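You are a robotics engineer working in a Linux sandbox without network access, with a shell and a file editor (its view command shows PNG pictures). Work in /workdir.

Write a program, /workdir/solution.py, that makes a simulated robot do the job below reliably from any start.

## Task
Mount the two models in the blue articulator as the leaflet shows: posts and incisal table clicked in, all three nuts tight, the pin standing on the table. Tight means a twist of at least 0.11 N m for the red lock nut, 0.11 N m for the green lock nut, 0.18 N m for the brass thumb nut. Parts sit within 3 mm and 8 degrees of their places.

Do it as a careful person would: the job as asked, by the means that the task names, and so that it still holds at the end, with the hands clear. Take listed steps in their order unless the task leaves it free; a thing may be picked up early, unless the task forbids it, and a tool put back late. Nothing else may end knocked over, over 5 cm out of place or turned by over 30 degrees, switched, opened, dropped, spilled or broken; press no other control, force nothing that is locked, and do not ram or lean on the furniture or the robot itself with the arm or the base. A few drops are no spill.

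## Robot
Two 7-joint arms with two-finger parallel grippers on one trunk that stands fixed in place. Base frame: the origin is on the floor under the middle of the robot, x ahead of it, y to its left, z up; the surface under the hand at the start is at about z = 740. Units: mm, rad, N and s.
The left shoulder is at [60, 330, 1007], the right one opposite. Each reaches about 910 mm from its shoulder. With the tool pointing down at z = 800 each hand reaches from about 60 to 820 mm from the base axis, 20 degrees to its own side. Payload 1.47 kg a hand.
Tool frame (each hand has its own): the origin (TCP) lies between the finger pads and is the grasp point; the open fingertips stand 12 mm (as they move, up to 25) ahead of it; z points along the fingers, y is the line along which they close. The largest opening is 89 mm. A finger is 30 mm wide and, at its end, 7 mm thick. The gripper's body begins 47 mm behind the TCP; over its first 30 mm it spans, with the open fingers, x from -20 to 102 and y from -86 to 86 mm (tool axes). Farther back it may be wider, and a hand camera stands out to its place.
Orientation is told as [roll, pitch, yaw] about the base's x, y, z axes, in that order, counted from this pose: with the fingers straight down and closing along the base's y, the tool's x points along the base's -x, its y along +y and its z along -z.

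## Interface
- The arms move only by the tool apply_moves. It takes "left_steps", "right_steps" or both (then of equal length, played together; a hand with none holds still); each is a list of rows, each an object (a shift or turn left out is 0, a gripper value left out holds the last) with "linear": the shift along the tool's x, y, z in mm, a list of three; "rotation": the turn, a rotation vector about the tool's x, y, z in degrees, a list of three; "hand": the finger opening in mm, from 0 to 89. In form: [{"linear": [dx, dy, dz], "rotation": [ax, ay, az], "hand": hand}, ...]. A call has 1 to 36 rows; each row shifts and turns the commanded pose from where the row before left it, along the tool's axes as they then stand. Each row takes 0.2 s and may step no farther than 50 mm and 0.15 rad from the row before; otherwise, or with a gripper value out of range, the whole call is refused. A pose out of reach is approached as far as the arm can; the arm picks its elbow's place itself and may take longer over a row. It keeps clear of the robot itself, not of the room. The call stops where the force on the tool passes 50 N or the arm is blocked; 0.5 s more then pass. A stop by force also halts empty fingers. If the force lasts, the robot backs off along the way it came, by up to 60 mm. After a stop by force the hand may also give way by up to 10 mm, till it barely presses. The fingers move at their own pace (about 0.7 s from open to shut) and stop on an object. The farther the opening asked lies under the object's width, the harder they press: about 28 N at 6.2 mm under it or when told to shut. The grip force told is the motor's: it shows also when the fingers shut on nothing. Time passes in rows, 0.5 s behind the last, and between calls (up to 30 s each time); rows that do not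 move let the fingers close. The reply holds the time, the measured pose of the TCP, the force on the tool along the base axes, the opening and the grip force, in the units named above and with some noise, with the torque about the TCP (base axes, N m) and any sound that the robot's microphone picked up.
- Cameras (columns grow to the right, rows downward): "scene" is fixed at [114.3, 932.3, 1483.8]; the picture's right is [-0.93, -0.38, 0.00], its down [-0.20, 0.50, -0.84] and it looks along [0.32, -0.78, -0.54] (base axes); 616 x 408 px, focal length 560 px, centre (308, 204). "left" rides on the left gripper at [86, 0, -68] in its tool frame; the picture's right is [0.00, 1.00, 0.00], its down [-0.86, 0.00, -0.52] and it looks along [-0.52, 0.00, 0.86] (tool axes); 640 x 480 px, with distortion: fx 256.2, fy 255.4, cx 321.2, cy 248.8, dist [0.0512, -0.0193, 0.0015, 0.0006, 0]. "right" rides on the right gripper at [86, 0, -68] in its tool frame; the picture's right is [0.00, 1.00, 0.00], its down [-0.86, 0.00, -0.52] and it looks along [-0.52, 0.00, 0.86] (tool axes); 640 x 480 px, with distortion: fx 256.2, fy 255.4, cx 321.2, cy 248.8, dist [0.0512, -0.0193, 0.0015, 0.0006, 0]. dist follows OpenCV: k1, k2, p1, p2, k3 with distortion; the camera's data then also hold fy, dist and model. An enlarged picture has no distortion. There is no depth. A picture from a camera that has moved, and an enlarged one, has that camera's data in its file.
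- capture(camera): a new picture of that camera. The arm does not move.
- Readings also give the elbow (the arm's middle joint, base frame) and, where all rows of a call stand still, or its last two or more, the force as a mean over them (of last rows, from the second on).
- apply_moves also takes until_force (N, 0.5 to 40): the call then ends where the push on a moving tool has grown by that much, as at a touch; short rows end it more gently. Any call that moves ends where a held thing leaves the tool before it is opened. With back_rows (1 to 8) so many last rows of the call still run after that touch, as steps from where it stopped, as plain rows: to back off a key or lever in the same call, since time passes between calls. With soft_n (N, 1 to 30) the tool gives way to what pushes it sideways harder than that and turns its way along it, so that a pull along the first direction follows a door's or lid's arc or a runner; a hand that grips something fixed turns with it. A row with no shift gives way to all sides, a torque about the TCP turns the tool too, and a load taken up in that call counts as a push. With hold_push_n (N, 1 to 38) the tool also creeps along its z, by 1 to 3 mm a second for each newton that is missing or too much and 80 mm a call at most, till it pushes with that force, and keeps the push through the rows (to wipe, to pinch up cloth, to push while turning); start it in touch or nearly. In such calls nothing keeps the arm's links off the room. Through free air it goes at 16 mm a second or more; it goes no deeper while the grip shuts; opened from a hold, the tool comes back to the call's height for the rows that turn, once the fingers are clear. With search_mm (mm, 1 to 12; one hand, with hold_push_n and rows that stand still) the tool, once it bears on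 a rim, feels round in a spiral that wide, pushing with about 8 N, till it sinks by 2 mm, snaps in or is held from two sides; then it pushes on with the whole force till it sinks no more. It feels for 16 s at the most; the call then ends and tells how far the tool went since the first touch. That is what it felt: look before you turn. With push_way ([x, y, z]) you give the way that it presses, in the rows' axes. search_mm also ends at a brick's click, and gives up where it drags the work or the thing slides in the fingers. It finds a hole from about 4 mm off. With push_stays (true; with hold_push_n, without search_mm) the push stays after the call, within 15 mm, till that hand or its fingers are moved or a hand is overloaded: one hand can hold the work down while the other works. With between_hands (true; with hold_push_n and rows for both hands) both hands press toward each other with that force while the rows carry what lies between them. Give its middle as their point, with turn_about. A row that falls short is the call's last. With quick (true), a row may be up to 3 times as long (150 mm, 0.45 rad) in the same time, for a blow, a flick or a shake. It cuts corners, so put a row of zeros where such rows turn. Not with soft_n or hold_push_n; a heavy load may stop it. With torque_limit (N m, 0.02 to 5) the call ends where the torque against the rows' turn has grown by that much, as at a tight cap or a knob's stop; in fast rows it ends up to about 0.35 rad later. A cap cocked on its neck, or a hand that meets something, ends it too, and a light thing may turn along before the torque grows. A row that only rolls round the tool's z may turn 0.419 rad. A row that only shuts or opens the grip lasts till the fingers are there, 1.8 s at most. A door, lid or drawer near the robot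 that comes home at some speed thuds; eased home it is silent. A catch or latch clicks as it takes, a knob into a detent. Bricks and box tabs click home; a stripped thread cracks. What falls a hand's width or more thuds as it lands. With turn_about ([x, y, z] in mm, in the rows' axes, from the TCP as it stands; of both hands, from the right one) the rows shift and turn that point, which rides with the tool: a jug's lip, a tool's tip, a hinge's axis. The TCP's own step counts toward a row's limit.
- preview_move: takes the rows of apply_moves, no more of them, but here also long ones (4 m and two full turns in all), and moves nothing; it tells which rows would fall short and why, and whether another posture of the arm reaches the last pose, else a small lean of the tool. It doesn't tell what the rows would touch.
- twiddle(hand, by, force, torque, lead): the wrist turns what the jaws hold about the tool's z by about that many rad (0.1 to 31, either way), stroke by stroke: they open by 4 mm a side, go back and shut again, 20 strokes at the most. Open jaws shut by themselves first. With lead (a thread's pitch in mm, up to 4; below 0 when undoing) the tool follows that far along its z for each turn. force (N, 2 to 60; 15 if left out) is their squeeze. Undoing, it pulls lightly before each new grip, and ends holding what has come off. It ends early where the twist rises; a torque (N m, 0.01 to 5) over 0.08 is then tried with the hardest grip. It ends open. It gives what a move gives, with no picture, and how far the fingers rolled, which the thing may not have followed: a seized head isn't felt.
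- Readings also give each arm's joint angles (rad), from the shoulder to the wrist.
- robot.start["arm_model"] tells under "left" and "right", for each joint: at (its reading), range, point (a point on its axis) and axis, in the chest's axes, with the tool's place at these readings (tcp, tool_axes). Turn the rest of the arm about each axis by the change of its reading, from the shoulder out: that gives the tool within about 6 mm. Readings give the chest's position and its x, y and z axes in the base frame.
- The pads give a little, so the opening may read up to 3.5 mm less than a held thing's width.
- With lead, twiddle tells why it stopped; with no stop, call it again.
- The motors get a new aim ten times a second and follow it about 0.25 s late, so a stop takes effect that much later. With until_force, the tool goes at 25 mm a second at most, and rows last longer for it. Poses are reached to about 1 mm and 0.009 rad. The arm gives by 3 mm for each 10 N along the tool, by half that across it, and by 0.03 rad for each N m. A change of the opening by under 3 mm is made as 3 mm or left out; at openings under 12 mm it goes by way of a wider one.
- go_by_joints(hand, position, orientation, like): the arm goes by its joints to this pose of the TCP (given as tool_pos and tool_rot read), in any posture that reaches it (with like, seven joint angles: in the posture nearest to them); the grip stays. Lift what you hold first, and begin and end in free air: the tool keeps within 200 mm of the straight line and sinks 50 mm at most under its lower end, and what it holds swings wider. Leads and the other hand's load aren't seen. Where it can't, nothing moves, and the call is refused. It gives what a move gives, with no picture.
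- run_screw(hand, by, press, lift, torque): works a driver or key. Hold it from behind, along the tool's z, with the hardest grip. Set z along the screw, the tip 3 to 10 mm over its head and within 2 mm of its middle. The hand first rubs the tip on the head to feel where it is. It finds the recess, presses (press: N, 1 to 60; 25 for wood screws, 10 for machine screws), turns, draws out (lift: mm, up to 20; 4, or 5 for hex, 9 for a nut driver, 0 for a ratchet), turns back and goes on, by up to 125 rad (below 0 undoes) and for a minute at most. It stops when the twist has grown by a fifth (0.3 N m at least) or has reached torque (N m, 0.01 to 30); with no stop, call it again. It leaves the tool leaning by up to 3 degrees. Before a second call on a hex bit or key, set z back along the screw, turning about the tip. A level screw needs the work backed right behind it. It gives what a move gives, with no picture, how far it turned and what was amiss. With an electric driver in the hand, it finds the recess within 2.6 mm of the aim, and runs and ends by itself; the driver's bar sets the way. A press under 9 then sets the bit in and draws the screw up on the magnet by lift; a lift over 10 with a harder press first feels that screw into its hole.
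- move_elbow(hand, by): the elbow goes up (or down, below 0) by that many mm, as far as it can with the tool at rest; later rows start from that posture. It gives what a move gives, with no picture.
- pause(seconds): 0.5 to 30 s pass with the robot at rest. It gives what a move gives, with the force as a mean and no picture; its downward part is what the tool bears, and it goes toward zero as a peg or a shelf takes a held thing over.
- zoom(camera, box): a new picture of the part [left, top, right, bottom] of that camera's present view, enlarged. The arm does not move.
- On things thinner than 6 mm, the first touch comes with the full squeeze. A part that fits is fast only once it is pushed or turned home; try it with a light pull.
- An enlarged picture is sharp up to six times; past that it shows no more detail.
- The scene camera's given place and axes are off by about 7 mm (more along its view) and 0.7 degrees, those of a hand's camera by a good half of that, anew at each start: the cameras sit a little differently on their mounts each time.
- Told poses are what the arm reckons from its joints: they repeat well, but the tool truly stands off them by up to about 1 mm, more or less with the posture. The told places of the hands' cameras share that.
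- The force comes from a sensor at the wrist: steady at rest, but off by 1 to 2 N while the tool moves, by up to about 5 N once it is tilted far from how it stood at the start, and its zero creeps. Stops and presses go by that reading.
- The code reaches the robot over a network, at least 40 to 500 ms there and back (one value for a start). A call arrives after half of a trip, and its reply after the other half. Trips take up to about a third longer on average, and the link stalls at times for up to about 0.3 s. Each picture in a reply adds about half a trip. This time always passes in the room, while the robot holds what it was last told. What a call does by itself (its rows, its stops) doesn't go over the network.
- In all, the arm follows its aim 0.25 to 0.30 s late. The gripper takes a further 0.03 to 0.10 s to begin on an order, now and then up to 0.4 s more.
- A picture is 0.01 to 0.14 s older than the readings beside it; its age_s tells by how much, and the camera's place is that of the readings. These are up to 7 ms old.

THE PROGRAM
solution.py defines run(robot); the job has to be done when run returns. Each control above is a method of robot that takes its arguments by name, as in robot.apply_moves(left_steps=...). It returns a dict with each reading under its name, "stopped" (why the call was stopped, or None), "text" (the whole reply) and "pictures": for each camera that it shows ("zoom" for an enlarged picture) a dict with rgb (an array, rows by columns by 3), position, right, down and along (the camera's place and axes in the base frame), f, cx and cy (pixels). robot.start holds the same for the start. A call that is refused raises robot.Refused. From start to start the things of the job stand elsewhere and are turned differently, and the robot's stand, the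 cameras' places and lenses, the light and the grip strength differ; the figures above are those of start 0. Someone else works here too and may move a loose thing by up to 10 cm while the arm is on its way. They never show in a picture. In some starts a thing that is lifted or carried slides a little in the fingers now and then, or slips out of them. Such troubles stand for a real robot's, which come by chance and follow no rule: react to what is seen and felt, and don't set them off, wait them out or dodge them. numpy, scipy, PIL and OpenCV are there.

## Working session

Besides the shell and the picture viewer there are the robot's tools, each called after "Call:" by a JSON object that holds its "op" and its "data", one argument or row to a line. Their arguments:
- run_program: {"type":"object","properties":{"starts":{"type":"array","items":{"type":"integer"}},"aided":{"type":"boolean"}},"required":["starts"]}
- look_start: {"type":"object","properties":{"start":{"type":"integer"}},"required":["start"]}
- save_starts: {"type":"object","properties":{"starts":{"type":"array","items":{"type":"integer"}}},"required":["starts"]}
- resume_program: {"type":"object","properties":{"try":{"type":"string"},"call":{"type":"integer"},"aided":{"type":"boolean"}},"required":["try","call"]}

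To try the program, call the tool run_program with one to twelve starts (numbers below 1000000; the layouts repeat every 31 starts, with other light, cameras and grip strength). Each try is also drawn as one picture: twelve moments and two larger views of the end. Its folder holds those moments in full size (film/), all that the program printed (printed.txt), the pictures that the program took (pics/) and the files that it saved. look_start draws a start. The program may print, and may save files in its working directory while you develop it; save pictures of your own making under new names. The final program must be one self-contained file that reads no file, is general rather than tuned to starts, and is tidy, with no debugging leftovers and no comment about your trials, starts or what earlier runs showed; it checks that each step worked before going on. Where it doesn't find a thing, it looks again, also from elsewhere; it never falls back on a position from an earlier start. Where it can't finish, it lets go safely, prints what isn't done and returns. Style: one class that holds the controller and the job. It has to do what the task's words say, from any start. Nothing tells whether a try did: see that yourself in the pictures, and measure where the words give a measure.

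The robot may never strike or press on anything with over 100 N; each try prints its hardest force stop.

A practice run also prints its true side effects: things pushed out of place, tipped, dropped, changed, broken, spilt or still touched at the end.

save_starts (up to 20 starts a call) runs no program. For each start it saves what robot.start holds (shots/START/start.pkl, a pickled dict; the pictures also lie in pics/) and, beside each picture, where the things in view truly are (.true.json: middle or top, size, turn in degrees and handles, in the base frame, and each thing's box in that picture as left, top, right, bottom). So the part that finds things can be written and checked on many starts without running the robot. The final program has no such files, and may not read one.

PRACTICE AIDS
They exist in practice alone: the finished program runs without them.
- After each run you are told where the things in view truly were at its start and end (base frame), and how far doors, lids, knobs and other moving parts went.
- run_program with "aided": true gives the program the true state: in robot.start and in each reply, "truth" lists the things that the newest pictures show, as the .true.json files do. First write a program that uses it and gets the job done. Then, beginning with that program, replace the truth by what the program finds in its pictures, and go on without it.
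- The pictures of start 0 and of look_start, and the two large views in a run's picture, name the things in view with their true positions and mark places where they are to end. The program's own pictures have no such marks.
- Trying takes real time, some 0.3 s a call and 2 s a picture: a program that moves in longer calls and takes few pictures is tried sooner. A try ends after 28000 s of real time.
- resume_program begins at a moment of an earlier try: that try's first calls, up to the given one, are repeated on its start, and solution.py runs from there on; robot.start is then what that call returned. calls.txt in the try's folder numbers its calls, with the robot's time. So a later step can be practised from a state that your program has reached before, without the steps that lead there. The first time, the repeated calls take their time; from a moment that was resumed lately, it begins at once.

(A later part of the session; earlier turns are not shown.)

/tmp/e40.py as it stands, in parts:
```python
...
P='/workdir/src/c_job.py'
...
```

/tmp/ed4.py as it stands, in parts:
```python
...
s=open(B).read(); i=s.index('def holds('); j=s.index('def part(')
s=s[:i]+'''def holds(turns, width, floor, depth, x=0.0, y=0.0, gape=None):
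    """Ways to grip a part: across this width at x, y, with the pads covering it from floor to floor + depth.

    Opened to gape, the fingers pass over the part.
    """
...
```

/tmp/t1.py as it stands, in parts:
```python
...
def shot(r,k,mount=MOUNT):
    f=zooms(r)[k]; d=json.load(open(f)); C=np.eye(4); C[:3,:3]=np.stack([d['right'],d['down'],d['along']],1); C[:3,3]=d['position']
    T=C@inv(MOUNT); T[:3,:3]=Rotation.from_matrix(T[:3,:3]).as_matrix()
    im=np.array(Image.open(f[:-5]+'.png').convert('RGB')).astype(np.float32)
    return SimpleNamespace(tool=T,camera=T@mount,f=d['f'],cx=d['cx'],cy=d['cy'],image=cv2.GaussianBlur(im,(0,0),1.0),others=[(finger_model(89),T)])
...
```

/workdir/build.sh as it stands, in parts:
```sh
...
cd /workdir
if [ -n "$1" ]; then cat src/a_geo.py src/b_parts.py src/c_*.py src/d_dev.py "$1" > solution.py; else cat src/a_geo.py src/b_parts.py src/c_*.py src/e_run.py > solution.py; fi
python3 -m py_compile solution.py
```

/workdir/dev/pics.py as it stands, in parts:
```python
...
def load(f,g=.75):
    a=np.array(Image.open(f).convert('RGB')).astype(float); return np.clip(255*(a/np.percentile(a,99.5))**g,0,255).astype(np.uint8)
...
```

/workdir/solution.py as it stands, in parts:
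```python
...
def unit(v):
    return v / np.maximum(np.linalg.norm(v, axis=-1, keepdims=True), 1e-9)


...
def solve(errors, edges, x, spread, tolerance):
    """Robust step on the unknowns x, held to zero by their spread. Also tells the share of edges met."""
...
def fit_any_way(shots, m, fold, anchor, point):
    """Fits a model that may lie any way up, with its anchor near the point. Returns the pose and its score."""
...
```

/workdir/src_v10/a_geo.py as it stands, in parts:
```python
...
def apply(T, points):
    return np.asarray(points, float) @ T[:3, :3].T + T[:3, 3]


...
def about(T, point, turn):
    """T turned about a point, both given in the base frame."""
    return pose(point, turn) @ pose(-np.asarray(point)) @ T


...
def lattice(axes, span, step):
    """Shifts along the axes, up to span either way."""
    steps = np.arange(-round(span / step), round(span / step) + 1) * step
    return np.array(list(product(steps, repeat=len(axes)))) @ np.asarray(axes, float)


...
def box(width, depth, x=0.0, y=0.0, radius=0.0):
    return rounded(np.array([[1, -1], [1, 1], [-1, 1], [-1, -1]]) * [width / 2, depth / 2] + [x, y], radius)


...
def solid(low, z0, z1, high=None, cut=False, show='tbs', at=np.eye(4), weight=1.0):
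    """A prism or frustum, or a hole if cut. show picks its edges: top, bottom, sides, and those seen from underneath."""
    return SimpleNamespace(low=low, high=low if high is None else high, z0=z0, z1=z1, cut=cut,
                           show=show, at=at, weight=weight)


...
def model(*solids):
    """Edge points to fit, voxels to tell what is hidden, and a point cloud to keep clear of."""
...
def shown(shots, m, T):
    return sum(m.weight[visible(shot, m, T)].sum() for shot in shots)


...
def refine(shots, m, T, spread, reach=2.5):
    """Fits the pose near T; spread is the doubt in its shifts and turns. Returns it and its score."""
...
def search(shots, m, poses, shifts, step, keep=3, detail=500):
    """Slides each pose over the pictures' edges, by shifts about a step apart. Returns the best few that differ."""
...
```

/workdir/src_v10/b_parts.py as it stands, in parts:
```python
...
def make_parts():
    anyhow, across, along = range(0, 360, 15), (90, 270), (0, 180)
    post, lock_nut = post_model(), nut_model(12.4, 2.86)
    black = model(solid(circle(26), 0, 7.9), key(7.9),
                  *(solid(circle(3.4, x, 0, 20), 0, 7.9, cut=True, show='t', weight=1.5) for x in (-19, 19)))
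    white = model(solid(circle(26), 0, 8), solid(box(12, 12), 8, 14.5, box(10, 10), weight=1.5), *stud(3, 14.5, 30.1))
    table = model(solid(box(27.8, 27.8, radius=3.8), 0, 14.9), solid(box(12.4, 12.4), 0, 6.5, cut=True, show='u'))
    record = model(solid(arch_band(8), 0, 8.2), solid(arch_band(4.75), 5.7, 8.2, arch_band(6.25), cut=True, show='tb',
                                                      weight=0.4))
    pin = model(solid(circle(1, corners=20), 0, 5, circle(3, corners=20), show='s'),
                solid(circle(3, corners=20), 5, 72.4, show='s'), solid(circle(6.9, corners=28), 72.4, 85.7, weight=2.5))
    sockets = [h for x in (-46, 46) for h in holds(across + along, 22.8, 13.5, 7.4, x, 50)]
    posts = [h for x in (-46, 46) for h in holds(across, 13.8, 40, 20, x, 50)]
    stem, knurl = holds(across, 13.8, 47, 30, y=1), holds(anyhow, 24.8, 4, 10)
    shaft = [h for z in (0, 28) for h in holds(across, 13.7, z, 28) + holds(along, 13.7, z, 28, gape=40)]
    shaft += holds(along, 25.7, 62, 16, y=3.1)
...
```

View /tmp/m.png

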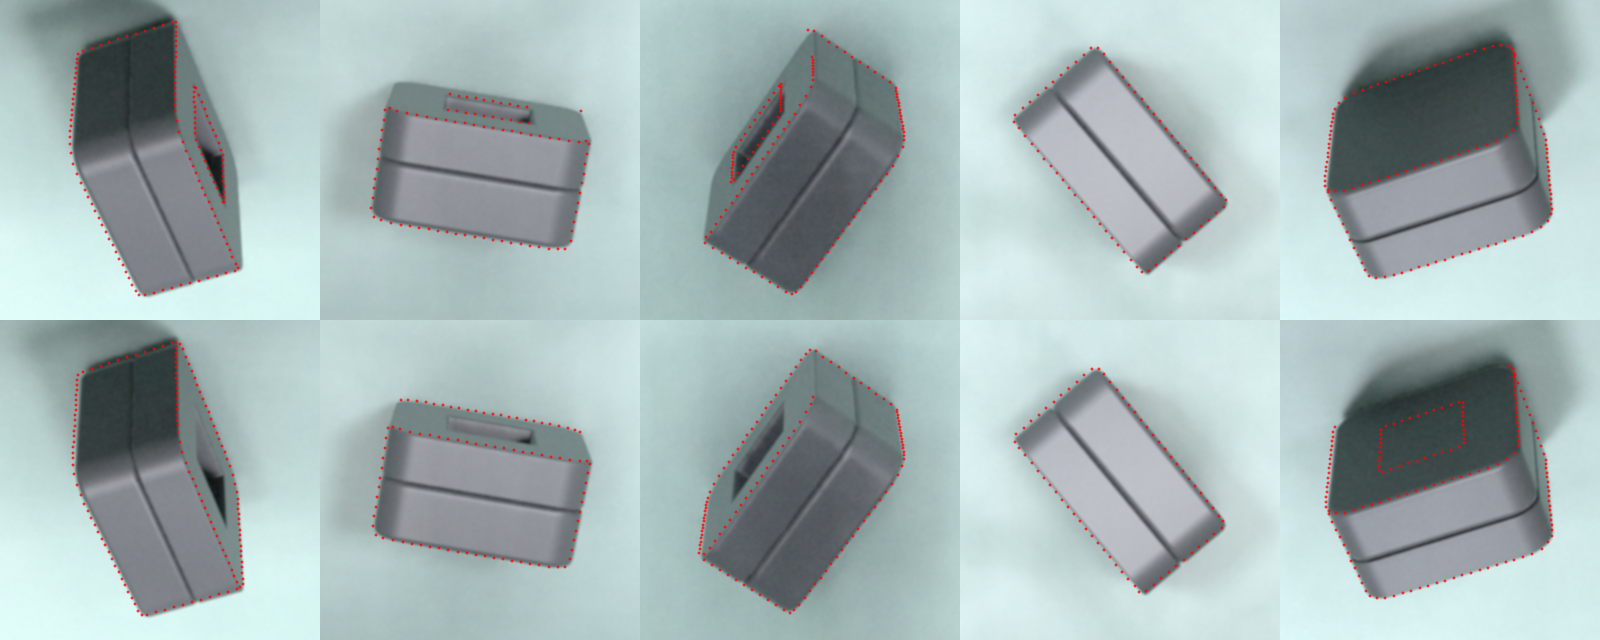

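```bash
cd /workdir && cat > /tmp/t3.py <<'E'
import sys; sys.path.insert(0,'/tmp')
from t1 import *
r='060_start20034'; M=pickle.load(open('/tmp/mounts.pkl','rb'))
B=box(27.8,27.8,radius=3.8)
def table(show='tbs',w=1,groove=None,size=12.4):
    g=[solid(B,0,groove,show='t',weight=1)] if groove else []
    return model(solid(B,0,14.9,show=show),*g,solid(box(size,size),0,6.5,cut=True,show='u',weight=w))
V={'now':table(),'w3':table(w=3),'u':table('tbsu'),'u w3':table('tbsu',3),'g6.5':table(groove=6.5),'g6.9':table(groove=6.9),'u w2':table('tbsu',2),'u w4':table('tbsu',4)}
space=np.eye(3)
def polished(shots,m,T,step=1.5):
    near=[about(T,apply(T,m.middle),turn) for turn in lattice(space,.08,.08)]
    for T in search(shots,m,near,lattice(space,step,step/2),step/2,1,250):
        for reach in (step,1.5): T,score=refine(shots,m,T,(3,3,3,.1,.1,.1),reach)
        return score*shown(shots,m,T)**.3,T,score
keys=list(V)[int(sys.argv[1])::2]
for name in keys:
    m=V[name]; out=[]
    for k0 in (59,71,95,120,144,168,192):
        shots=[shot(r,k,M[1]) for k in range(k0,k0+5)]; point,T=pickle.load(open(f'/tmp/tb{k0}.pkl','rb'))
        if k0==95: T=about(T,apply(T,m.middle),np.pi*T[:3,0])
        right=polished(shots,m,T); wrong=max((polished(shots,m,about(T,apply(T,m.cloud.mean(0)),np.pi*a)) for a in T[:3,:2].T),key=lambda f:f[0])
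        out.append(f'{right[0]/wrong[0]:.2f}({right[2]:.2f})')
    print(name.ljust(6),*out,flush=True)
E
export OMP_NUM_THREADS=1; (timeout 560 python3 /tmp/t3.py 0 & timeout 560 python3 /tmp/t3.py 1; wait)
```

```text
w3     1.12(0.62) 1.22(0.58) 1.21(0.57) 1.23(0.60) 1.19(0.53) 1.30(0.57) 1.20(0.51)
now    1.04(0.65) 1.04(0.59) 0.99(0.56) 1.01(0.58) 1.03(0.54) 1.08(0.55) 1.05(0.53)
u w3   1.29(0.66) 1.35(0.61) 1.28(0.60) 1.32(0.61) 1.13(0.50) 1.30(0.55) 1.34(0.51)
u      1.23(0.68) 1.14(0.60) 1.07(0.58) 1.11(0.60) 1.01(0.52) 1.09(0.53) 1.16(0.52)
g6.9   1.06(0.60) 1.23(0.58) 1.15(0.55) 1.17(0.56) 1.15(0.52) 1.21(0.53) 1.23(0.51)
g6.5   1.07(0.59) 1.26(0.57) 1.28(0.59) 1.25(0.59) 1.25(0.53) 1.37(0.56) 1.44(0.53)
u w4   1.31(0.65) 1.45(0.61) 1.38(0.60) 1.42(0.62) 1.22(0.51) 1.40(0.56) 1.43(0.52)
u w2   1.26(0.67) 1.25(0.60) 1.18(0.59) 1.21(0.61) 1.04(0.50) 1.19(0.54) 1.25(0.51)
```

```bash
cd /workdir && python3 - <<'E'
p='src/b_parts.py'; s=open(p).read()
old="""    table = model(solid(box(27.8, 27.8, radius=3.8), 0, 14.9), solid(box(12.4, 12.4), 0, 6.5, cut=True, show='u'))
"""
new="""    table = model(solid(box(27.8, 27.8, radius=3.8), 0, 14.9, show='tbsu'),
                  solid(box(12.4, 12.4), 0, 6.5, cut=True, show='u', weight=4))
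"""
assert s.count(old)==1; open(p,'w').write(s.replace(old,new))
E
./build.sh && diff solution.py solution_v10.py; awk 'length>122' solution.py | wc -l
cat > /tmp/t4.py <<'E'
import sys; sys.path.insert(0,'/tmp'); sys.path.insert(0,'/workdir')
from t1 import *
import solution
r='060_start20034'; M=pickle.load(open('/tmp/mounts.pkl','rb')); P=solution.make_parts()['incisal table']
if sys.argv[1]=='0': print('edge points',len(make_parts()['incisal table'].model.points),'->',len(P.model.points))
for k0 in (59,71,83,95,120,144,168,192,205)[int(sys.argv[1])::2]:
    shots=[shot(r,k,M[1]) for k in range(k0,k0+5)]
    A=[np.eye(3)-np.outer(d,d) for d in (unit(s.camera[:3,:3]@[(320-s.cx)/s.f,(240-s.cy)/s.f,1]) for s in shots)]
    point=np.linalg.solve(sum(A),sum(a@s.camera[:3,3] for a,s in zip(A,shots))); shots.sort(key=lambda s:unit(point-s.camera[:3,3])[2])
    T,sc=fit_any_way(shots,P.model,P.fold,P.head,point)
    print(k0,'z axis',T[:3,2].round(2),'mid',apply(T,P.model.middle).round(1),round(sc,2),flush=True)
E
export OMP_NUM_THREADS=1; (timeout 500 python3 /tmp/t4.py 0 & timeout 500 python3 /tmp/t4.py 1; wait)
```

```text
579,580c579
<     table = model(solid(box(27.8, 27.8, radius=3.8), 0, 14.9, show='tbsu'),
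<                   solid(box(12.4, 12.4), 0, 6.5, cut=True, show='u', weight=4))
---
>     table = model(solid(box(27.8, 27.8, radius=3.8), 0, 14.9), solid(box(12.4, 12.4), 0, 6.5, cut=True, show='u'))
0
71 z axis [ 0.49 -0.87 -0.  ] mid [407.3 -96.  754.4] 0.61
edge points 420 -> 500
59 z axis [ 0.01 -0.   -1.  ] mid [472.2   6.8 748. ] 0.65
95 z axis [ 0.48 -0.88 -0.  ] mid [408.3 -97.3 754.5] 0.6
83 z axis [-0.01  0.   -1.  ] mid [ 410.5 -100.9  748. ] 0.57
144 z axis [ 0.51 -0.86  0.01] mid [408.3 -98.5 754.7] 0.51
120 z axis [ 0.46 -0.89  0.  ] mid [408.  -97.6 754.4] 0.62
192 z axis [ 0.49 -0.87  0.  ] mid [407.2 -97.4 754.5] 0.52
168 z axis [ 0.52 -0.86 -0.  ] mid [407.8 -96.9 754.7] 0.56
205 z axis [0.03 0.02 1.  ] mid [ 410.5 -101.2  747.3] 0.66
```

Call:
{"op": "run_program", "data": {
  "starts": [20034]
}}

```text
start 20034: the program ran to its end; ended at 1750 s after 721 calls; force stops 0; side effects: none; picture: runs/061_start20034/film.png
truly, at the start (base frame, mm): articulator frame middle [613.0, -139.0, 750.0], turned -85.0 degrees; incisal pin middle [717.0, -20.0, 789.0], turned -74.0 degrees; black mounting plate middle [461.0, -30.0, 746.0], turned 175.0 degrees; white mounting plate middle [697.0, 158.0, 755.0], turned -68.0 degrees; yellow lower model middle [408.0, 81.0, 752.0], turned -93.0 degrees; purple bite record middle [407.0, -230.0, 744.0], turned 72.0 degrees; green upper model middle [600.0, 30.0, 754.0], turned 102.0 degrees; upper arm middle [651.0, -390.0, 748.0], turned -91.0 degrees; red post middle [707.0, 26.0, 793.0], turned -74.0 degrees; red lock nut middle [476.0, -179.0, 747.0], turned -148.0 degrees; green post middle [693.0, 76.0, 793.0], turned -74.0 degrees; green lock nut middle [611.0, -250.0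, 747.0], turned -73.0 degrees; incisal table middle [754.0, -401.0, 747.0], turned -158.0 degrees; brass thumb nut middle [752.0, -149.0, 747.0], turned 77.0 degrees; premolar die middle [569.0, -484.0, 763.0], turned -90.0 degrees; three-tooth segment middle [569.0, -519.0, 765.0], turned -90.0 degrees
truly, at the end (base frame, mm): articulator frame middle [613.0, -139.0, 750.0], turned -85.0 degrees; incisal pin middle [558.0, -144.0, 810.0], turned -116.0 degrees; black mounting plate middle [620.0, -139.0, 758.0], turned 94.0 degrees; white mounting plate middle [620.0, -139.0, 824.0], turned 89.0 degrees; yellow lower model middle [619.0, -139.0, 772.0], turned -87.0 degrees; purple bite record middle [616.0, -140.0, 784.0], turned -89.0 degrees; green upper model middle [619.0, -140.0, 800.0], turned -91.0 degrees; upper arm middle [611.0, -140.0, 825.0], turned -86.0 degrees; red post middle [669.0, -89.0, 791.0], turned -86.0 degrees; red lock nut middle [676.0, -88.0, 833.0], turned 161.0 degrees; green post middle [676.0, -180.0, 791.0], turned -85.0 degrees; green lock nut middle [684.0, -180.0, 833.0], turned -33.0 degrees; incisal table middle [558.0, -144.0, 760.0], turned 95.0 degrees; brass thumb nut middle [620.0, -139.0, 832.0], turned 58.0 degrees; three-tooth segment middle [569.0, -519.0, 765.0], turned -90.0 degrees; bridge die middle [569.0, -552.0, 763.0], turned -90.0 degrees
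All parts are mounted.
```

```bash
cd /workdir && cmp solution.py runs/061_start20034/solution.py && cp solution.py solution_v11.py && rm -rf src_v11 && cp -r src src_v11 && echo saved
```

```text
saved
```

Call:
{"op": "run_program", "data": {
  "starts": [20036,20037,20038,20039,20040,20041,20042,20043,20044,20045,20046,20047]
}}

```text
start 20036: the program ran to its end; ended at 1580 s after 589 calls; force stops 0; side effects: none; picture: runs/062_start20036/film.png
truly, at the start (base frame, mm): articulator frame middle [609.0, -133.0, 750.0], turned -89.0 degrees; incisal pin middle [751.0, 124.0, 789.0], turned -65.0 degrees; black mounting plate middle [438.0, -183.0, 746.0], turned -34.0 degrees; white mounting plate middle [569.0, 206.0, 755.0], turned 58.0 degrees; yellow lower model middle [576.0, 86.0, 752.0], turned 159.0 degrees; purple bite record middle [400.0, -288.0, 744.0], turned -124.0 degrees; green upper model middle [482.0, -93.0, 754.0], turned -88.0 degrees; upper arm middle [623.0, -328.0, 748.0], turned -176.0 degrees; red post middle [734.0, 168.0, 793.0], turned -65.0 degrees; red lock nut middle [625.0, -31.0, 747.0], turned 78.0 degrees; green post middle [712.0, 215.0, 793.0], turned -65.0 degrees; green lock nut middle [753.0, -87.0, 747.0], turned -136.0 degrees; incisal table middle [751.0, -159.0, 747.0], turned 88.0 degrees; brass thumb nut middle [724.0, -346.0, 747.0], turned -8.0 degrees; premolar die middle [569.0, -434.0, 763.0], turned -90.0 degrees; three-tooth segment middle [570.0, -468.0, 765.0], turned -90.0 degrees
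truly, at the end (base frame, mm): articulator frame middle [609.0, -133.0, 750.0], turned -91.0 degrees; incisal pin middle [554.0, -132.0, 810.0], turned -31.0 degrees; black mounting plate middle [616.0, -134.0, 758.0], turned 89.0 degrees; white mounting plate middle [616.0, -134.0, 824.0], turned 84.0 degrees; yellow lower model middle [615.0, -134.0, 772.0], turned -92.0 degrees; purple bite record middle [612.0, -134.0, 784.0], turned -94.0 degrees; green upper model middle [615.0, -134.0, 800.0], turned -95.0 degrees; upper arm middle [607.0, -134.0, 825.0], turned -91.0 degrees; red post middle [669.0, -88.0, 791.0], turned -91.0 degrees; red lock nut middle [677.0, -88.0, 833.0], turned 77.0 degrees; green post middle [668.0, -180.0, 791.0], turned -90.0 degrees; green lock nut middle [676.0, -180.0, 833.0], turned -89.0 degrees; incisal table middle [554.0, -133.0, 760.0], turned 89.0 degrees; brass thumb nut middle [616.0, -134.0, 832.0], turned -84.0 degrees; left incisor segment middle [570.0, -536.0, 765.0], turned -90.0 degrees; bridge die middle [569.0, -502.0, 763.0], turned -90.0 degrees
All parts are mounted.

start 20037: the program ran to its end; ended at 1573 s after 556 calls; force stops 0; side effects: none; picture: runs/062_start20037/film.png
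truly, at the start (base frame, mm): articulator frame middle [559.0, -208.0, 750.0], turned -83.0 degrees; incisal pin middle [587.0, -53.0, 789.0], turned -112.0 degrees; black mounting plate middle [382.0, -264.0, 746.0], turned 126.0 degrees; white mounting plate middle [728.0, -223.0, 755.0], turned -173.0 degrees; yellow lower model middle [434.0, 101.0, 752.0], turned 57.0 degrees; purple bite record middle [410.0, -417.0, 744.0], turned 152.0 degrees; green upper model middle [430.0, -14.0, 754.0], turned -143.0 degrees; upper arm middle [626.0, -387.0, 748.0], turned 22.0 degrees; red post middle [606.0, -11.0, 793.0], turned -112.0 degrees; red lock nut middle [418.0, -176.0, 747.0], turned -111.0 degrees; green post middle [626.0, 38.0, 793.0], turned -112.0 degrees; green lock nut middle [430.0, -117.0, 747.0], turned 166.0 degrees; incisal table middle [503.0, -377.0, 747.0], turned -8.0 degrees; brass thumb nut middle [729.0, -60.0, 747.0], turned -98.0 degrees; premolar die middle [519.0, -534.0, 763.0], turned -90.0 degrees; three-tooth segment middle [520.0, -568.0, 765.0], turned -90.0 degrees
truly, at the end (base frame, mm): articulator frame middle [559.0, -208.0, 750.0], turned -83.0 degrees; incisal pin middle [504.0, -214.0, 810.0], turned 157.0 degrees; black mounting plate middle [566.0, -207.0, 758.0], turned -84.0 degrees; white mounting plate middle [566.0, -207.0, 824.0], turned 92.0 degrees; yellow lower model middle [565.0, -207.0, 772.0], turned -85.0 degrees; purple bite record middle [562.0, -208.0, 784.0], turned -86.0 degrees; green upper model middle [565.0, -208.0, 800.0], turned -87.0 degrees; upper arm middle [557.0, -208.0, 825.0], turned -83.0 degrees; red post middle [613.0, -155.0, 791.0], turned -83.0 degrees; red lock nut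 middle [620.0, -154.0, 833.0], turned -134.0 degrees; green post middle [624.0, -246.0, 791.0], turned -83.0 degrees; green lock nut middle [632.0, -245.0, 833.0], turned -152.0 degrees; incisal table middle [504.0, -215.0, 760.0], turned 7.0 degrees; brass thumb nut middle [566.0, -207.0, 832.0], turned 83.0 degrees; premolar die middle [519.0, -534.0, 763.0], turned -90.0 degrees; three-tooth segment middle [520.0, -568.0, 765.0], turned -90.0 degrees
All parts are mounted.

start 20038: the program ran to its end; ended at 1704 s after 649 calls; force stops 0; side effects: none; picture: runs/062_start20038/film.png
truly, at the start (base frame, mm): articulator frame middle [553.0, -172.0, 750.0], turned -89.0 degrees; incisal pin middle [708.0, 65.0, 789.0], turned -80.0 degrees; black mounting plate middle [415.0, -3.0, 746.0], turned -42.0 degrees; white mounting plate middle [433.0, 174.0, 755.0], turned -57.0 degrees; yellow lower model middle [512.0, 42.0, 752.0], turned -111.0 degrees; purple bite record middle [338.0, -298.0, 744.0], turned -78.0 degrees; green upper model middle [603.0, 75.0, 754.0], turned 96.0 degrees; upper arm middle [584.0, -353.0, 748.0], turned -75.0 degrees; red post middle [703.0, 112.0, 793.0], turned -80.0 degrees; red lock nut middle [694.0, -35.0, 747.0], turned 4.0 degrees; green post middle [694.0, 163.0, 793.0], turned -80.0 degrees; green lock nut middle [365.0, -112.0, 747.0], turned 10.0 degrees; incisal table middle [365.0, -205.0, 747.0], turned 146.0 degrees; brass thumb nut middle [693.0, -215.0, 747.0], turned 29.0 degrees; small steel ring middle [499.0, 245.0, 767.0], turned -90.0 degrees; yellow silicone ring middle [584.0, 245.0, 767.0], turned -90.0 degrees
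truly, at the end (base frame, mm): articulator frame middle [554.0, -172.0, 750.0], turned -89.0 degrees; incisal pin middle [498.0, -174.0, 810.0], turned -27.0 degrees; black mounting plate middle [561.0, -172.0, 758.0], turned -90.0 degrees; white mounting plate middle [560.0, -173.0, 824.0], turned 87.0 degrees; yellow lower model middle [560.0, -173.0, 772.0], turned -90.0 degrees; purple bite record middle [557.0, -173.0, 784.0], turned -92.0 degrees; green upper model middle [560.0, -173.0, 800.0], turned -93.0 degrees; upper arm middle [552.0, -173.0, 825.0], turned -89.0 degrees; red post middle [612.0, -125.0, 791.0], turned -89.0 degrees; red lock nut middle [620.0, -125.0, 833.0], turned 10.0 degrees; green post middle [615.0, -217.0, 791.0], turned -89.0 degrees; green lock nut middle [622.0, -217.0, 833.0], turned 101.0 degrees; incisal table middle [499.0, -174.0, 760.0], turned -179.0 degrees; brass thumb nut middle [560.0, -173.0, 832.0], turned 52.0 degrees; three-tooth segment middle [520.0, -518.0, 765.0], turned -90.0 degrees; bridge die middle [519.0, -552.0, 763.0], turned -90.0 degrees
All parts are mounted.

start 20039: the program ran to its end; ended at 1447 s after 595 calls; force stops 0; side effects: none; picture: runs/062_start20039/film.png
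truly, at the start (base frame, mm): articulator frame middle [615.0, 12.0, 750.0], turned -96.0 degrees; incisal pin middle [709.0, 214.0, 789.0], turned -96.0 degrees; black mounting plate middle [451.0, 182.0, 746.0], turned 55.0 degrees; white mounting plate middle [748.0, 78.0, 755.0], turned 97.0 degrees; yellow lower model middle [513.0, 281.0, 752.0], turned 28.0 degrees; purple bite record middle [753.0, -5.0, 744.0], turned 10.0 degrees; green upper model middle [614.0, 144.0, 754.0], turned -175.0 degrees; upper arm middle [652.0, -223.0, 748.0], turned -10.0 degrees; red post middle [717.0, 260.0, 793.0], turned -96.0 degrees; red lock nut middle [542.0, -156.0, 747.0], turned -145.0 degrees; green post middle [722.0, 312.0, 793.0], turned -96.0 degrees; green lock nut middle [505.0, 105.0, 747.0], turned 168.0 degrees; incisal table middle [449.0, -69.0, 747.0], turned 58.0 degrees; brass thumb nut middle [445.0, -228.0, 747.0], turned 34.0 degrees; premolar die middle [569.0, -334.0, 763.0], turned -90.0 degrees; three-tooth segment middle [570.0, -368.0, 765.0], turned -90.0 degrees
truly, at the end (base frame, mm): articulator frame middle [616.0, 12.0, 750.0], turned -96.0 degrees; incisal pin middle [560.0, 18.0, 810.0], turned -96.0 degrees; black mounting plate middle [622.0, 11.0, 758.0], turned 83.0 degrees; white mounting plate middle [622.0, 12.0, 824.0], turned 79.0 degrees; yellow lower model middle [621.0, 12.0, 772.0], turned -97.0 degrees; purple bite record middle [619.0, 12.0, 784.0], turned -99.0 degrees; green upper model middle [621.0, 12.0, 800.0], turned -101.0 degrees; upper arm middle [614.0, 12.0, 825.0], turned -96.0 degrees; red post middle [680.0, 51.0, 791.0], turned -96.0 degrees; red lock nut middle [687.0, 50.0, 833.0], turned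 -150.0 degrees; green post middle [670.0, -41.0, 791.0], turned -96.0 degrees; green lock nut middle [677.0, -41.0, 833.0], turned 106.0 degrees; incisal table middle [561.0, 18.0, 760.0], turned 84.0 degrees; brass thumb nut middle [622.0, 12.0, 832.0], turned -74.0 degrees; large steel ring middle [549.0, 475.0, 767.0], turned -90.0 degrees; left incisor segment middle [569.0, -436.0, 765.0], turned -90.0 degrees
All parts are mounted.

start 20040: the program ran to its end; ended at 1616 s after 631 calls; force stops 0; side effects: none; picture: runs/062_start20040/film.png
truly, at the start (base frame, mm): articulator frame middle [662.0, -14.0, 750.0], turned -94.0 degrees; incisal pin middle [697.0, 188.0, 789.0], turned -99.0 degrees; black mounting plate middle [559.0, 142.0, 746.0], turned 49.0 degrees; white mounting plate middle [495.0, -131.0, 755.0], turned -9.0 degrees; yellow lower model middle [439.0, 78.0, 752.0], turned -86.0 degrees; purple bite record middle [466.0, -241.0, 744.0], turned 81.0 degrees; green upper model middle [660.0, 107.0, 754.0], turned -98.0 degrees; upper arm middle [636.0, -259.0, 748.0], turned 129.0 degrees; red post middle [707.0, 233.0, 793.0], turned -99.0 degrees; red lock nut middle [525.0, -14.0, 747.0], turned -7.0 degrees; green post middle [714.0, 285.0, 793.0], turned -99.0 degrees; green lock nut middle [801.0, -234.0, 747.0], turned -142.0 degrees; incisal table middle [823.0, -115.0, 747.0], turned -106.0 degrees; brass thumb nut middle [635.0, -129.0, 747.0], turned -111.0 degrees; small steel ring middle [599.0, 345.0, 767.0], turned -90.0 degrees; post rack middle [704.0, 234.0, 752.0], turned -99.0 degrees
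truly, at the end (base frame, mm): articulator frame middle [616.0, -34.0, 750.0], turned -75.0 degrees; incisal pin middle [563.0, -49.0, 810.0], turned -14.0 degrees; black mounting plate middle [623.0, -33.0, 758.0], turned 104.0 degrees; white mounting plate middle [623.0, -33.0, 824.0], turned -80.0 degrees; yellow lower model middle [622.0, -33.0, 772.0], turned -77.0 degrees; purple bite record middle [619.0, -34.0, 784.0], turned -78.0 degrees; green upper model middle [622.0, -34.0, 800.0], turned -80.0 degrees; upper arm middle [615.0, -35.0, 825.0], turned -75.0 degrees; red post middle [662.0, 26.0, 791.0], turned -75.0 degrees; red lock nut middle [669.0, 28.0, 833.0], turned 129.0 degrees; green post middle [686.0, -63.0, 791.0], turned -75.0 degrees; green lock nut middle [693.0, -61.0, 833.0], turned 174.0 degrees; incisal table middle [563.0, -49.0, 760.0], turned -165.0 degrees; brass thumb nut middle [623.0, -33.0, 832.0], turned 70.0 degrees; left incisor segment middle [620.0, -486.0, 765.0], turned -90.0 degrees; large steel ring middle [599.0, 425.0, 767.0], turned -90.0 degrees
All parts are mounted.

start 20041: the program ran to its end; ended at 1447 s after 541 calls; force stops 0; side effects: none; picture: runs/062_start20041/film.png
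truly, at the start (base frame, mm): articulator frame middle [661.0, -23.0, 750.0], turned -104.0 degrees; incisal pin middle [676.0, 119.0, 789.0], turned -84.0 degrees; black mounting plate middle [375.0, 17.0, 746.0], turned 124.0 degrees; white mounting plate middle [721.0, 282.0, 755.0], turned 0.0 degrees; yellow lower model middle [400.0, 179.0, 752.0], turned -48.0 degrees; purple bite record middle [511.0, -32.0, 744.0], turned 146.0 degrees; green upper model middle [585.0, 247.0, 754.0], turned -163.0 degrees; upper arm middle [655.0, -190.0, 748.0], turned -81.0 degrees; red post middle [674.0, 166.0, 793.0], turned -84.0 degrees; red lock nut middle [475.0, 45.0, 747.0], turned -44.0 degrees; green post middle [669.0, 218.0, 793.0], turned -84.0 degrees; green lock nut middle [433.0, -177.0, 747.0], turned -83.0 degrees; incisal table middle [500.0, -287.0, 747.0], turned 155.0 degrees; brass thumb nut middle [534.0, -114.0, 747.0], turned -124.0 degrees; small steel ring middle [499.0, 345.0, 767.0], turned -90.0 degrees; yellow silicone ring middle [584.0, 345.0, 767.0], turned -90.0 degrees
truly, at the end (base frame, mm): articulator frame middle [613.0, 8.0, 750.0], turned -94.0 degrees; incisal pin middle [557.0, 12.0, 810.0], turned -4.0 degrees; black mounting plate middle [619.0, 7.0, 758.0], turned -95.0 degrees; white mounting plate middle [619.0, 8.0, 824.0], turned -99.0 degrees; yellow lower model middle [618.0, 8.0, 772.0], turned -95.0 degrees; purple bite record middle [615.0, 8.0, 784.0], turned -97.0 degrees; green upper model middle [618.0, 8.0, 800.0], turned -99.0 degrees; upper arm middle [610.0, 8.0, 825.0], turned -94.0 degrees; red post middle [675.0, 49.0, 791.0], turned -94.0 degrees; red lock nut middle [683.0, 48.0, 833.0],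 turned -48.0 degrees; green post middle [669.0, -43.0, 791.0], turned -94.0 degrees; green lock nut middle [676.0, -43.0, 833.0], turned -144.0 degrees; brass thumb nut middle [619.0, 8.0, 832.0], turned 133.0 degrees; left incisor segment middle [520.0, -486.0, 765.0], turned -90.0 degrees; bridge die middle [519.0, -452.0, 763.0], turned -90.0 degrees; large steel ring middle [499.0, 425.0, 767.0], turned -90.0 degrees
All parts are mounted.

start 20042: the program ran to its end; ended at 1477 s after 600 calls; force stops 0; side effects: none; picture: runs/062_start20042/film.png
truly, at the start (base frame, mm): articulator frame middle [589.0, -160.0, 750.0], turned -114.0 degrees; incisal pin middle [762.0, -8.0, 789.0], turned -90.0 degrees; black mounting plate middle [374.0, -1.0, 746.0], turned 174.0 degrees; white mounting plate middle [669.0, 136.0, 755.0], turned -95.0 degrees; yellow lower model middle [526.0, 166.0, 752.0], turned -88.0 degrees; purple bite record middle [410.0, -305.0, 744.0], turned -138.0 degrees; green upper model middle [606.0, -18.0, 754.0], turned -158.0 degrees; upper arm middle [697.0, -383.0, 748.0], turned 121.0 degrees; red post middle [765.0, 39.0, 793.0], turned -90.0 degrees; red lock nut middle [463.0, -201.0, 747.0], turned -171.0 degrees; green post middle [765.0, 91.0, 793.0], turned -90.0 degrees; green lock nut middle [495.0, -354.0, 747.0], turned 59.0 degrees; incisal table middle [748.0, -103.0, 747.0], turned -138.0 degrees; brass thumb nut middle [720.0, -175.0, 747.0], turned 136.0 degrees; small steel ring middle [549.0, 245.0, 767.0], turned -90.0 degrees; large steel ring middle [549.0, 325.0, 767.0], turned -90.0 degrees
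truly, at the end (base frame, mm): articulator frame middle [591.0, -159.0, 750.0], turned -115.0 degrees; incisal pin middle [540.0, -136.0, 810.0], turned -115.0 degrees; black mounting plate middle [596.0, -162.0, 758.0], turned -116.0 degrees; white mounting plate middle [596.0, -162.0, 824.0], turned 61.0 degrees; yellow lower model middle [595.0, -162.0, 772.0], turned -117.0 degrees; purple bite record middle [592.0, -161.0, 784.0], turned -118.0 degrees; green upper model middle [595.0, -162.0, 800.0], turned -120.0 degrees; upper arm middle [589.0, -159.0, 825.0], turned -114.0 degrees; red post middle [664.0, -142.0, 791.0], turned -115.0 degrees; red lock nut middle [670.0, -145.0, 833.0], turned -3.0 degrees; green post middle [625.0, -226.0, 791.0], turned -115.0 degrees; incisal table middle [540.0, -136.0, 760.0], turned -115.0 degrees; brass thumb nut middle [596.0, -162.0, 832.0], turned -173.0 degrees; three-tooth segment middle [570.0, -518.0, 765.0], turned -90.0 degrees; bridge die middle [569.0, -552.0, 763.0], turned -90.0 degrees; left incisor segment middle [570.0, -586.0, 765.0], turned -90.0 degrees
All parts are mounted.

start 20043: the program ran to its end; ended at 1710 s after 637 calls; force stops 0; side effects: none; picture: runs/062_start20043/film.png
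truly, at the start (base frame, mm): articulator frame middle [564.0, 6.0, 750.0], turned -94.0 degrees; incisal pin middle [668.0, 170.0, 789.0], turned -76.0 degrees; black mounting plate middle [546.0, 213.0, 746.0], turned 55.0 degrees; white mounting plate middle [785.0, 290.0, 755.0], turned -34.0 degrees; yellow lower model middle [361.0, 231.0, 752.0], turned -63.0 degrees; purple bite record middle [397.0, 24.0, 744.0], turned 167.0 degrees; green upper model middle [374.0, -62.0, 754.0], turned -5.0 degrees; upper arm middle [648.0, -174.0, 748.0], turned -11.0 degrees; red post middle [659.0, 216.0, 793.0], turned -76.0 degrees; red lock nut middle [473.0, 224.0, 747.0], turned 136.0 degrees; green post middle [647.0, 266.0, 793.0], turned -76.0 degrees; green lock nut middle [548.0, -203.0, 747.0], turned -4.0 degrees; incisal table middle [450.0, -87.0, 747.0], turned 57.0 degrees; brass thumb nut middle [455.0, -238.0, 747.0], turned -27.0 degrees; small steel ring middle [499.0, 395.0, 767.0], turned -90.0 degrees; premolar die middle [519.0, -334.0, 763.0], turned -90.0 degrees
truly, at the end (base frame, mm): articulator frame middle [564.0, 6.0, 750.0], turned -95.0 degrees; incisal pin middle [509.0, 10.0, 810.0], turned -33.0 degrees; black mounting plate middle [571.0, 5.0, 758.0], turned 84.0 degrees; white mounting plate middle [571.0, 5.0, 824.0], turned -101.0 degrees; yellow lower model middle [570.0, 5.0, 772.0], turned -97.0 degrees; purple bite record middle [567.0, 5.0, 784.0], turned -98.0 degrees; green upper model middle [570.0, 4.0, 800.0], turned -100.0 degrees; upper arm middle [562.0, 5.0, 825.0], turned -95.0 degrees; red post middle [627.0, 47.0, 791.0], turned -95.0 degrees; red lock nut middle [634.0, 46.0, 833.0], turned 137.0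 degrees; green post middle [620.0, -45.0, 791.0], turned -95.0 degrees; green lock nut middle [627.0, -45.0, 833.0], turned -38.0 degrees; incisal table middle [509.0, 10.0, 760.0], turned 86.0 degrees; brass thumb nut middle [571.0, 5.0, 832.0], turned -106.0 degrees; large steel ring middle [499.0, 475.0, 767.0], turned -90.0 degrees; left incisor segment middle [519.0, -436.0, 765.0], turned -90.0 degrees
All parts are mounted.

start 20044: the program ran to its end; ended at 1412 s after 571 calls; force stops 0; side effects: none; picture: runs/062_start20044/film.png
truly, at the start (base frame, mm): articulator frame middle [483.0, -54.0, 750.0], turned 168.0 degrees; incisal pin middle [739.0, 68.0, 789.0], turned -97.0 degrees; black mounting plate middle [683.0, -192.0, 746.0], turned 42.0 degrees; white mounting plate middle [463.0, 162.0, 755.0], turned -152.0 degrees; yellow lower model middle [607.0, 187.0, 752.0], turned -38.0 degrees; purple bite record middle [385.0, -370.0, 744.0], turned 73.0 degrees; green upper model middle [673.0, -75.0, 754.0], turned -175.0 degrees; upper arm middle [611.0, -314.0, 748.0], turned 85.0 degrees; red post middle [747.0, 114.0, 793.0], turned -97.0 degrees; red lock nut middle [543.0, -194.0, 747.0], turned 54.0 degrees; green post middle [754.0, 166.0, 793.0], turned -97.0 degrees; green lock nut middle [731.0, -289.0, 747.0], turned 178.0 degrees; incisal table middle [476.0, -187.0, 747.0], turned -58.0 degrees; brass thumb nut middle [606.0, -109.0, 747.0], turned -79.0 degrees; small steel ring middle [549.0, 295.0, 767.0], turned -90.0 degrees; yellow silicone ring middle [634.0, 295.0, 767.0], turned -90.0 degrees
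truly, at the end (base frame, mm): articulator frame middle [482.0, -54.0, 750.0], turned 168.0 degrees; incisal pin middle [495.0, 0.0, 810.0], turned -163.0 degrees; black mounting plate middle [481.0, -61.0, 758.0], turned -13.0 degrees; white mounting plate middle [482.0, -61.0, 824.0], turned 164.0 degrees; yellow lower model middle [482.0, -60.0, 772.0], turned 165.0 degrees; green upper model middle [482.0, -60.0, 800.0], turned 163.0 degrees; upper arm middle [484.0, -53.0, 825.0], turned 168.0 degrees; red post middle [514.0, -122.0, 791.0], turned 168.0 degrees; red lock nut middle [513.0, -129.0, 833.0], turned 137.0 degrees; green post middle [425.0, -103.0, 791.0], turned 168.0 degrees; green lock nut middle [423.0, -110.0, 833.0], turned 96.0 degrees; incisal table middle [494.0, 0.0, 760.0], turned 78.0 degrees; brass thumb nut middle [482.0, -61.0, 832.0], turned -10.0 degrees; left incisor segment middle [570.0, -536.0, 765.0], turned -90.0 degrees; bridge die middle [569.0, -502.0, 763.0], turned -90.0 degrees; three-tooth segment middle [570.0, -468.0, 765.0], turned -90.0 degrees
All parts are mounted.

start 20045: the program ran to its end; ended at 1462 s after 608 calls; force stops 0; side effects: none; picture: runs/062_start20045/film.png
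truly, at the start (base frame, mm): articulator frame middle [621.0, -56.0, 750.0], turned -105.0 degrees; incisal pin middle [749.0, 112.0, 789.0], turned -78.0 degrees; black mounting plate middle [561.0, 94.0, 746.0], turned 29.0 degrees; white mounting plate middle [437.0, 161.0, 755.0], turned -83.0 degrees; yellow lower model middle [588.0, 196.0, 752.0], turned -27.0 degrees; purple bite record middle [435.0, -206.0, 744.0], turned 113.0 degrees; green upper model middle [460.0, 25.0, 754.0], turned 173.0 degrees; upper arm middle [693.0, -287.0, 748.0], turned -94.0 degrees; red post middle [742.0, 158.0, 793.0], turned -78.0 degrees; red lock nut middle [651.0, 119.0, 747.0], turned -159.0 degrees; green post middle [732.0, 209.0, 793.0], turned -78.0 degrees; green lock nut middle [357.0, -219.0, 747.0], turned 32.0 degrees; incisal table middle [778.0, -14.0, 747.0], turned -28.0 degrees; brass thumb nut middle [715.0, -175.0, 747.0], turned -69.0 degrees; small steel ring middle [549.0, 295.0, 767.0], turned -90.0 degrees; large steel ring middle [549.0, 375.0, 767.0], turned -90.0 degrees
truly, at the end (base frame, mm): articulator frame middle [606.0, -66.0, 750.0], turned -107.0 degrees; incisal pin middle [552.0, -51.0, 810.0], turned -77.0 degrees; black mounting plate middle [612.0, -69.0, 758.0], turned 73.0 degrees; white mounting plate middle [612.0, -70.0, 824.0], turned 68.0 degrees; yellow lower model middle [611.0, -69.0, 772.0], turned -109.0 degrees; purple bite record middle [608.0, -68.0, 784.0], turned -110.0 degrees; green upper model middle [611.0, -69.0, 800.0], turned -112.0 degrees; upper arm middle [603.0, -67.0, 825.0], turned -107.0 degrees; red post middle [676.0, -40.0, 791.0], turned -107.0 degrees; red lock nut middle [683.0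, -42.0, 833.0], turned -147.0 degrees; green post middle [650.0, -128.0, 791.0], turned -106.0 degrees; green lock nut middle [657.0, -130.0, 833.0], turned -45.0 degrees; brass thumb nut middle [612.0, -70.0, 832.0], turned -95.0 degrees; left incisor segment middle [570.0, -536.0, 765.0], turned -90.0 degrees; bridge die middle [569.0, -502.0, 763.0], turned -90.0 degrees; three-tooth segment middle [570.0, -468.0, 765.0], turned -90.0 degrees
All parts are mounted.

start 20046: the program ran to its end; ended at 1420 s after 522 calls; force stops 0; side effects: none; picture: runs/062_start20046/film.png
truly, at the start (base frame, mm): articulator frame middle [572.0, -67.0, 750.0], turned -84.0 degrees; incisal pin middle [712.0, 98.0, 789.0], turned -79.0 degrees; black mounting plate middle [535.0, 230.0, 746.0], turned -87.0 degrees; white mounting plate middle [326.0, 25.0, 755.0], turned -37.0 degrees; yellow lower model middle [548.0, 115.0, 752.0], turned 82.0 degrees; purple bite record middle [396.0, -114.0, 744.0], turned -27.0 degrees; green upper model middle [474.0, -302.0, 754.0], turned -27.0 degrees; upper arm middle [659.0, -267.0, 748.0], turned 150.0 degrees; red post middle [706.0, 144.0, 793.0], turned -79.0 degrees; red lock nut middle [650.0, 39.0, 747.0], turned 81.0 degrees; green post middle [695.0, 195.0, 793.0], turned -79.0 degrees; green lock nut middle [660.0, -404.0, 747.0], turned 5.0 degrees; incisal table middle [453.0, -40.0, 747.0], turned 57.0 degrees; brass thumb nut middle [711.0, -68.0, 747.0], turned -82.0 degrees; small steel ring middle [499.0, 295.0, 767.0], turned -90.0 degrees; yellow silicone ring middle [584.0, 295.0, 767.0], turned -90.0 degrees
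truly, at the end (base frame, mm): articulator frame middle [572.0, -66.0, 750.0], turned -85.0 degrees; incisal pin middle [517.0, -72.0, 810.0], turned 6.0 degrees; black mounting plate middle [579.0, -66.0, 758.0], turned -85.0 degrees; white mounting plate middle [579.0, -67.0, 824.0], turned -90.0 degrees; yellow lower model middle [578.0, -67.0, 772.0], turned -86.0 degrees; purple bite record middle [575.0, -67.0, 784.0], turned -88.0 degrees; green upper model middle [578.0, -67.0, 800.0], turned -90.0 degrees; upper arm middle [570.0, -67.0, 825.0], turned -85.0 degrees; red post middle [627.0, -15.0, 791.0], turned -85.0 degrees; red lock nut middle [635.0, -15.0, 833.0], turned 117.0 degrees; green post middle [636.0, -107.0, 791.0], turned -85.0 degrees; green lock nut middle [643.0, -106.0, 833.0], turned 71.0 degrees; incisal table middle [517.0, -72.0, 760.0], turned 5.0 degrees; brass thumb nut middle [579.0, -67.0, 832.0], turned -116.0 degrees; left incisor segment middle [520.0, -536.0, 765.0], turned -90.0 degrees; bridge die middle [519.0, -502.0, 763.0], turned -90.0 degrees
All parts are mounted.

start 20047: the program ran to its end; ended at 1407 s after 541 calls; force stops 0; side effects: none; picture: runs/062_start20047/film.png
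truly, at the start (base frame, mm): articulator frame middle [569.0, -24.0, 750.0], turned -80.0 degrees; incisal pin middle [668.0, 118.0, 789.0], turned -111.0 degrees; black mounting plate middle [386.0, 228.0, 746.0], turned -78.0 degrees; white mounting plate middle [565.0, 233.0, 755.0], turned -176.0 degrees; yellow lower model middle [359.0, -83.0, 752.0], turned 90.0 degrees; purple bite record middle [404.0, -214.0, 744.0], turned -80.0 degrees; green upper model middle [710.0, -74.0, 754.0], turned -115.0 degrees; upper arm middle [554.0, -195.0, 748.0], turned -81.0 degrees; red post middle [688.0, 160.0, 793.0], turned -111.0 degrees; red lock nut middle [528.0, 102.0, 747.0], turned -124.0 degrees; green post middle [707.0, 209.0, 793.0], turned -111.0 degrees; green lock nut middle [367.0, 4.0, 747.0], turned -37.0 degrees; incisal table middle [506.0, 196.0, 747.0], turned 79.0 degrees; brass thumb nut middle [453.0, -315.0, 747.0], turned -144.0 degrees; small steel ring middle [499.0, 345.0, 767.0], turned -90.0 degrees; large steel ring middle [499.0, 425.0, 767.0], turned -90.0 degrees
truly, at the end (base frame, mm): articulator frame middle [570.0, -23.0, 750.0], turned -81.0 degrees; incisal pin middle [515.0, -32.0, 810.0], turned -21.0 degrees; black mounting plate middle [576.0, -22.0, 758.0], turned 98.0 degrees; white mounting plate middle [576.0, -23.0, 824.0], turned 94.0 degrees; yellow lower model middle [575.0, -23.0, 772.0], turned -82.0 degrees; purple bite record middle [572.0, -24.0, 784.0], turned -84.0 degrees; green upper model middle [575.0, -23.0, 800.0], turned -85.0 degrees; upper arm middle [568.0, -24.0, 825.0], turned -81.0 degrees; red post middle [621.0, 32.0, 791.0], turned -81.0 degrees; red lock nut middle [629.0,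 33.0, 833.0], turned -50.0 degrees; green post middle [636.0, -59.0, 791.0], turned -81.0 degrees; green lock nut middle [643.0, -58.0, 833.0], turned -117.0 degrees; incisal table middle [515.0, -32.0, 760.0], turned 9.0 degrees; brass thumb nut middle [576.0, -23.0, 832.0], turned -143.0 degrees; left incisor segment middle [519.0, -486.0, 765.0], turned -90.0 degrees; bridge die middle [519.0, -452.0, 763.0], turned -90.0 degrees
All parts are mounted.
```

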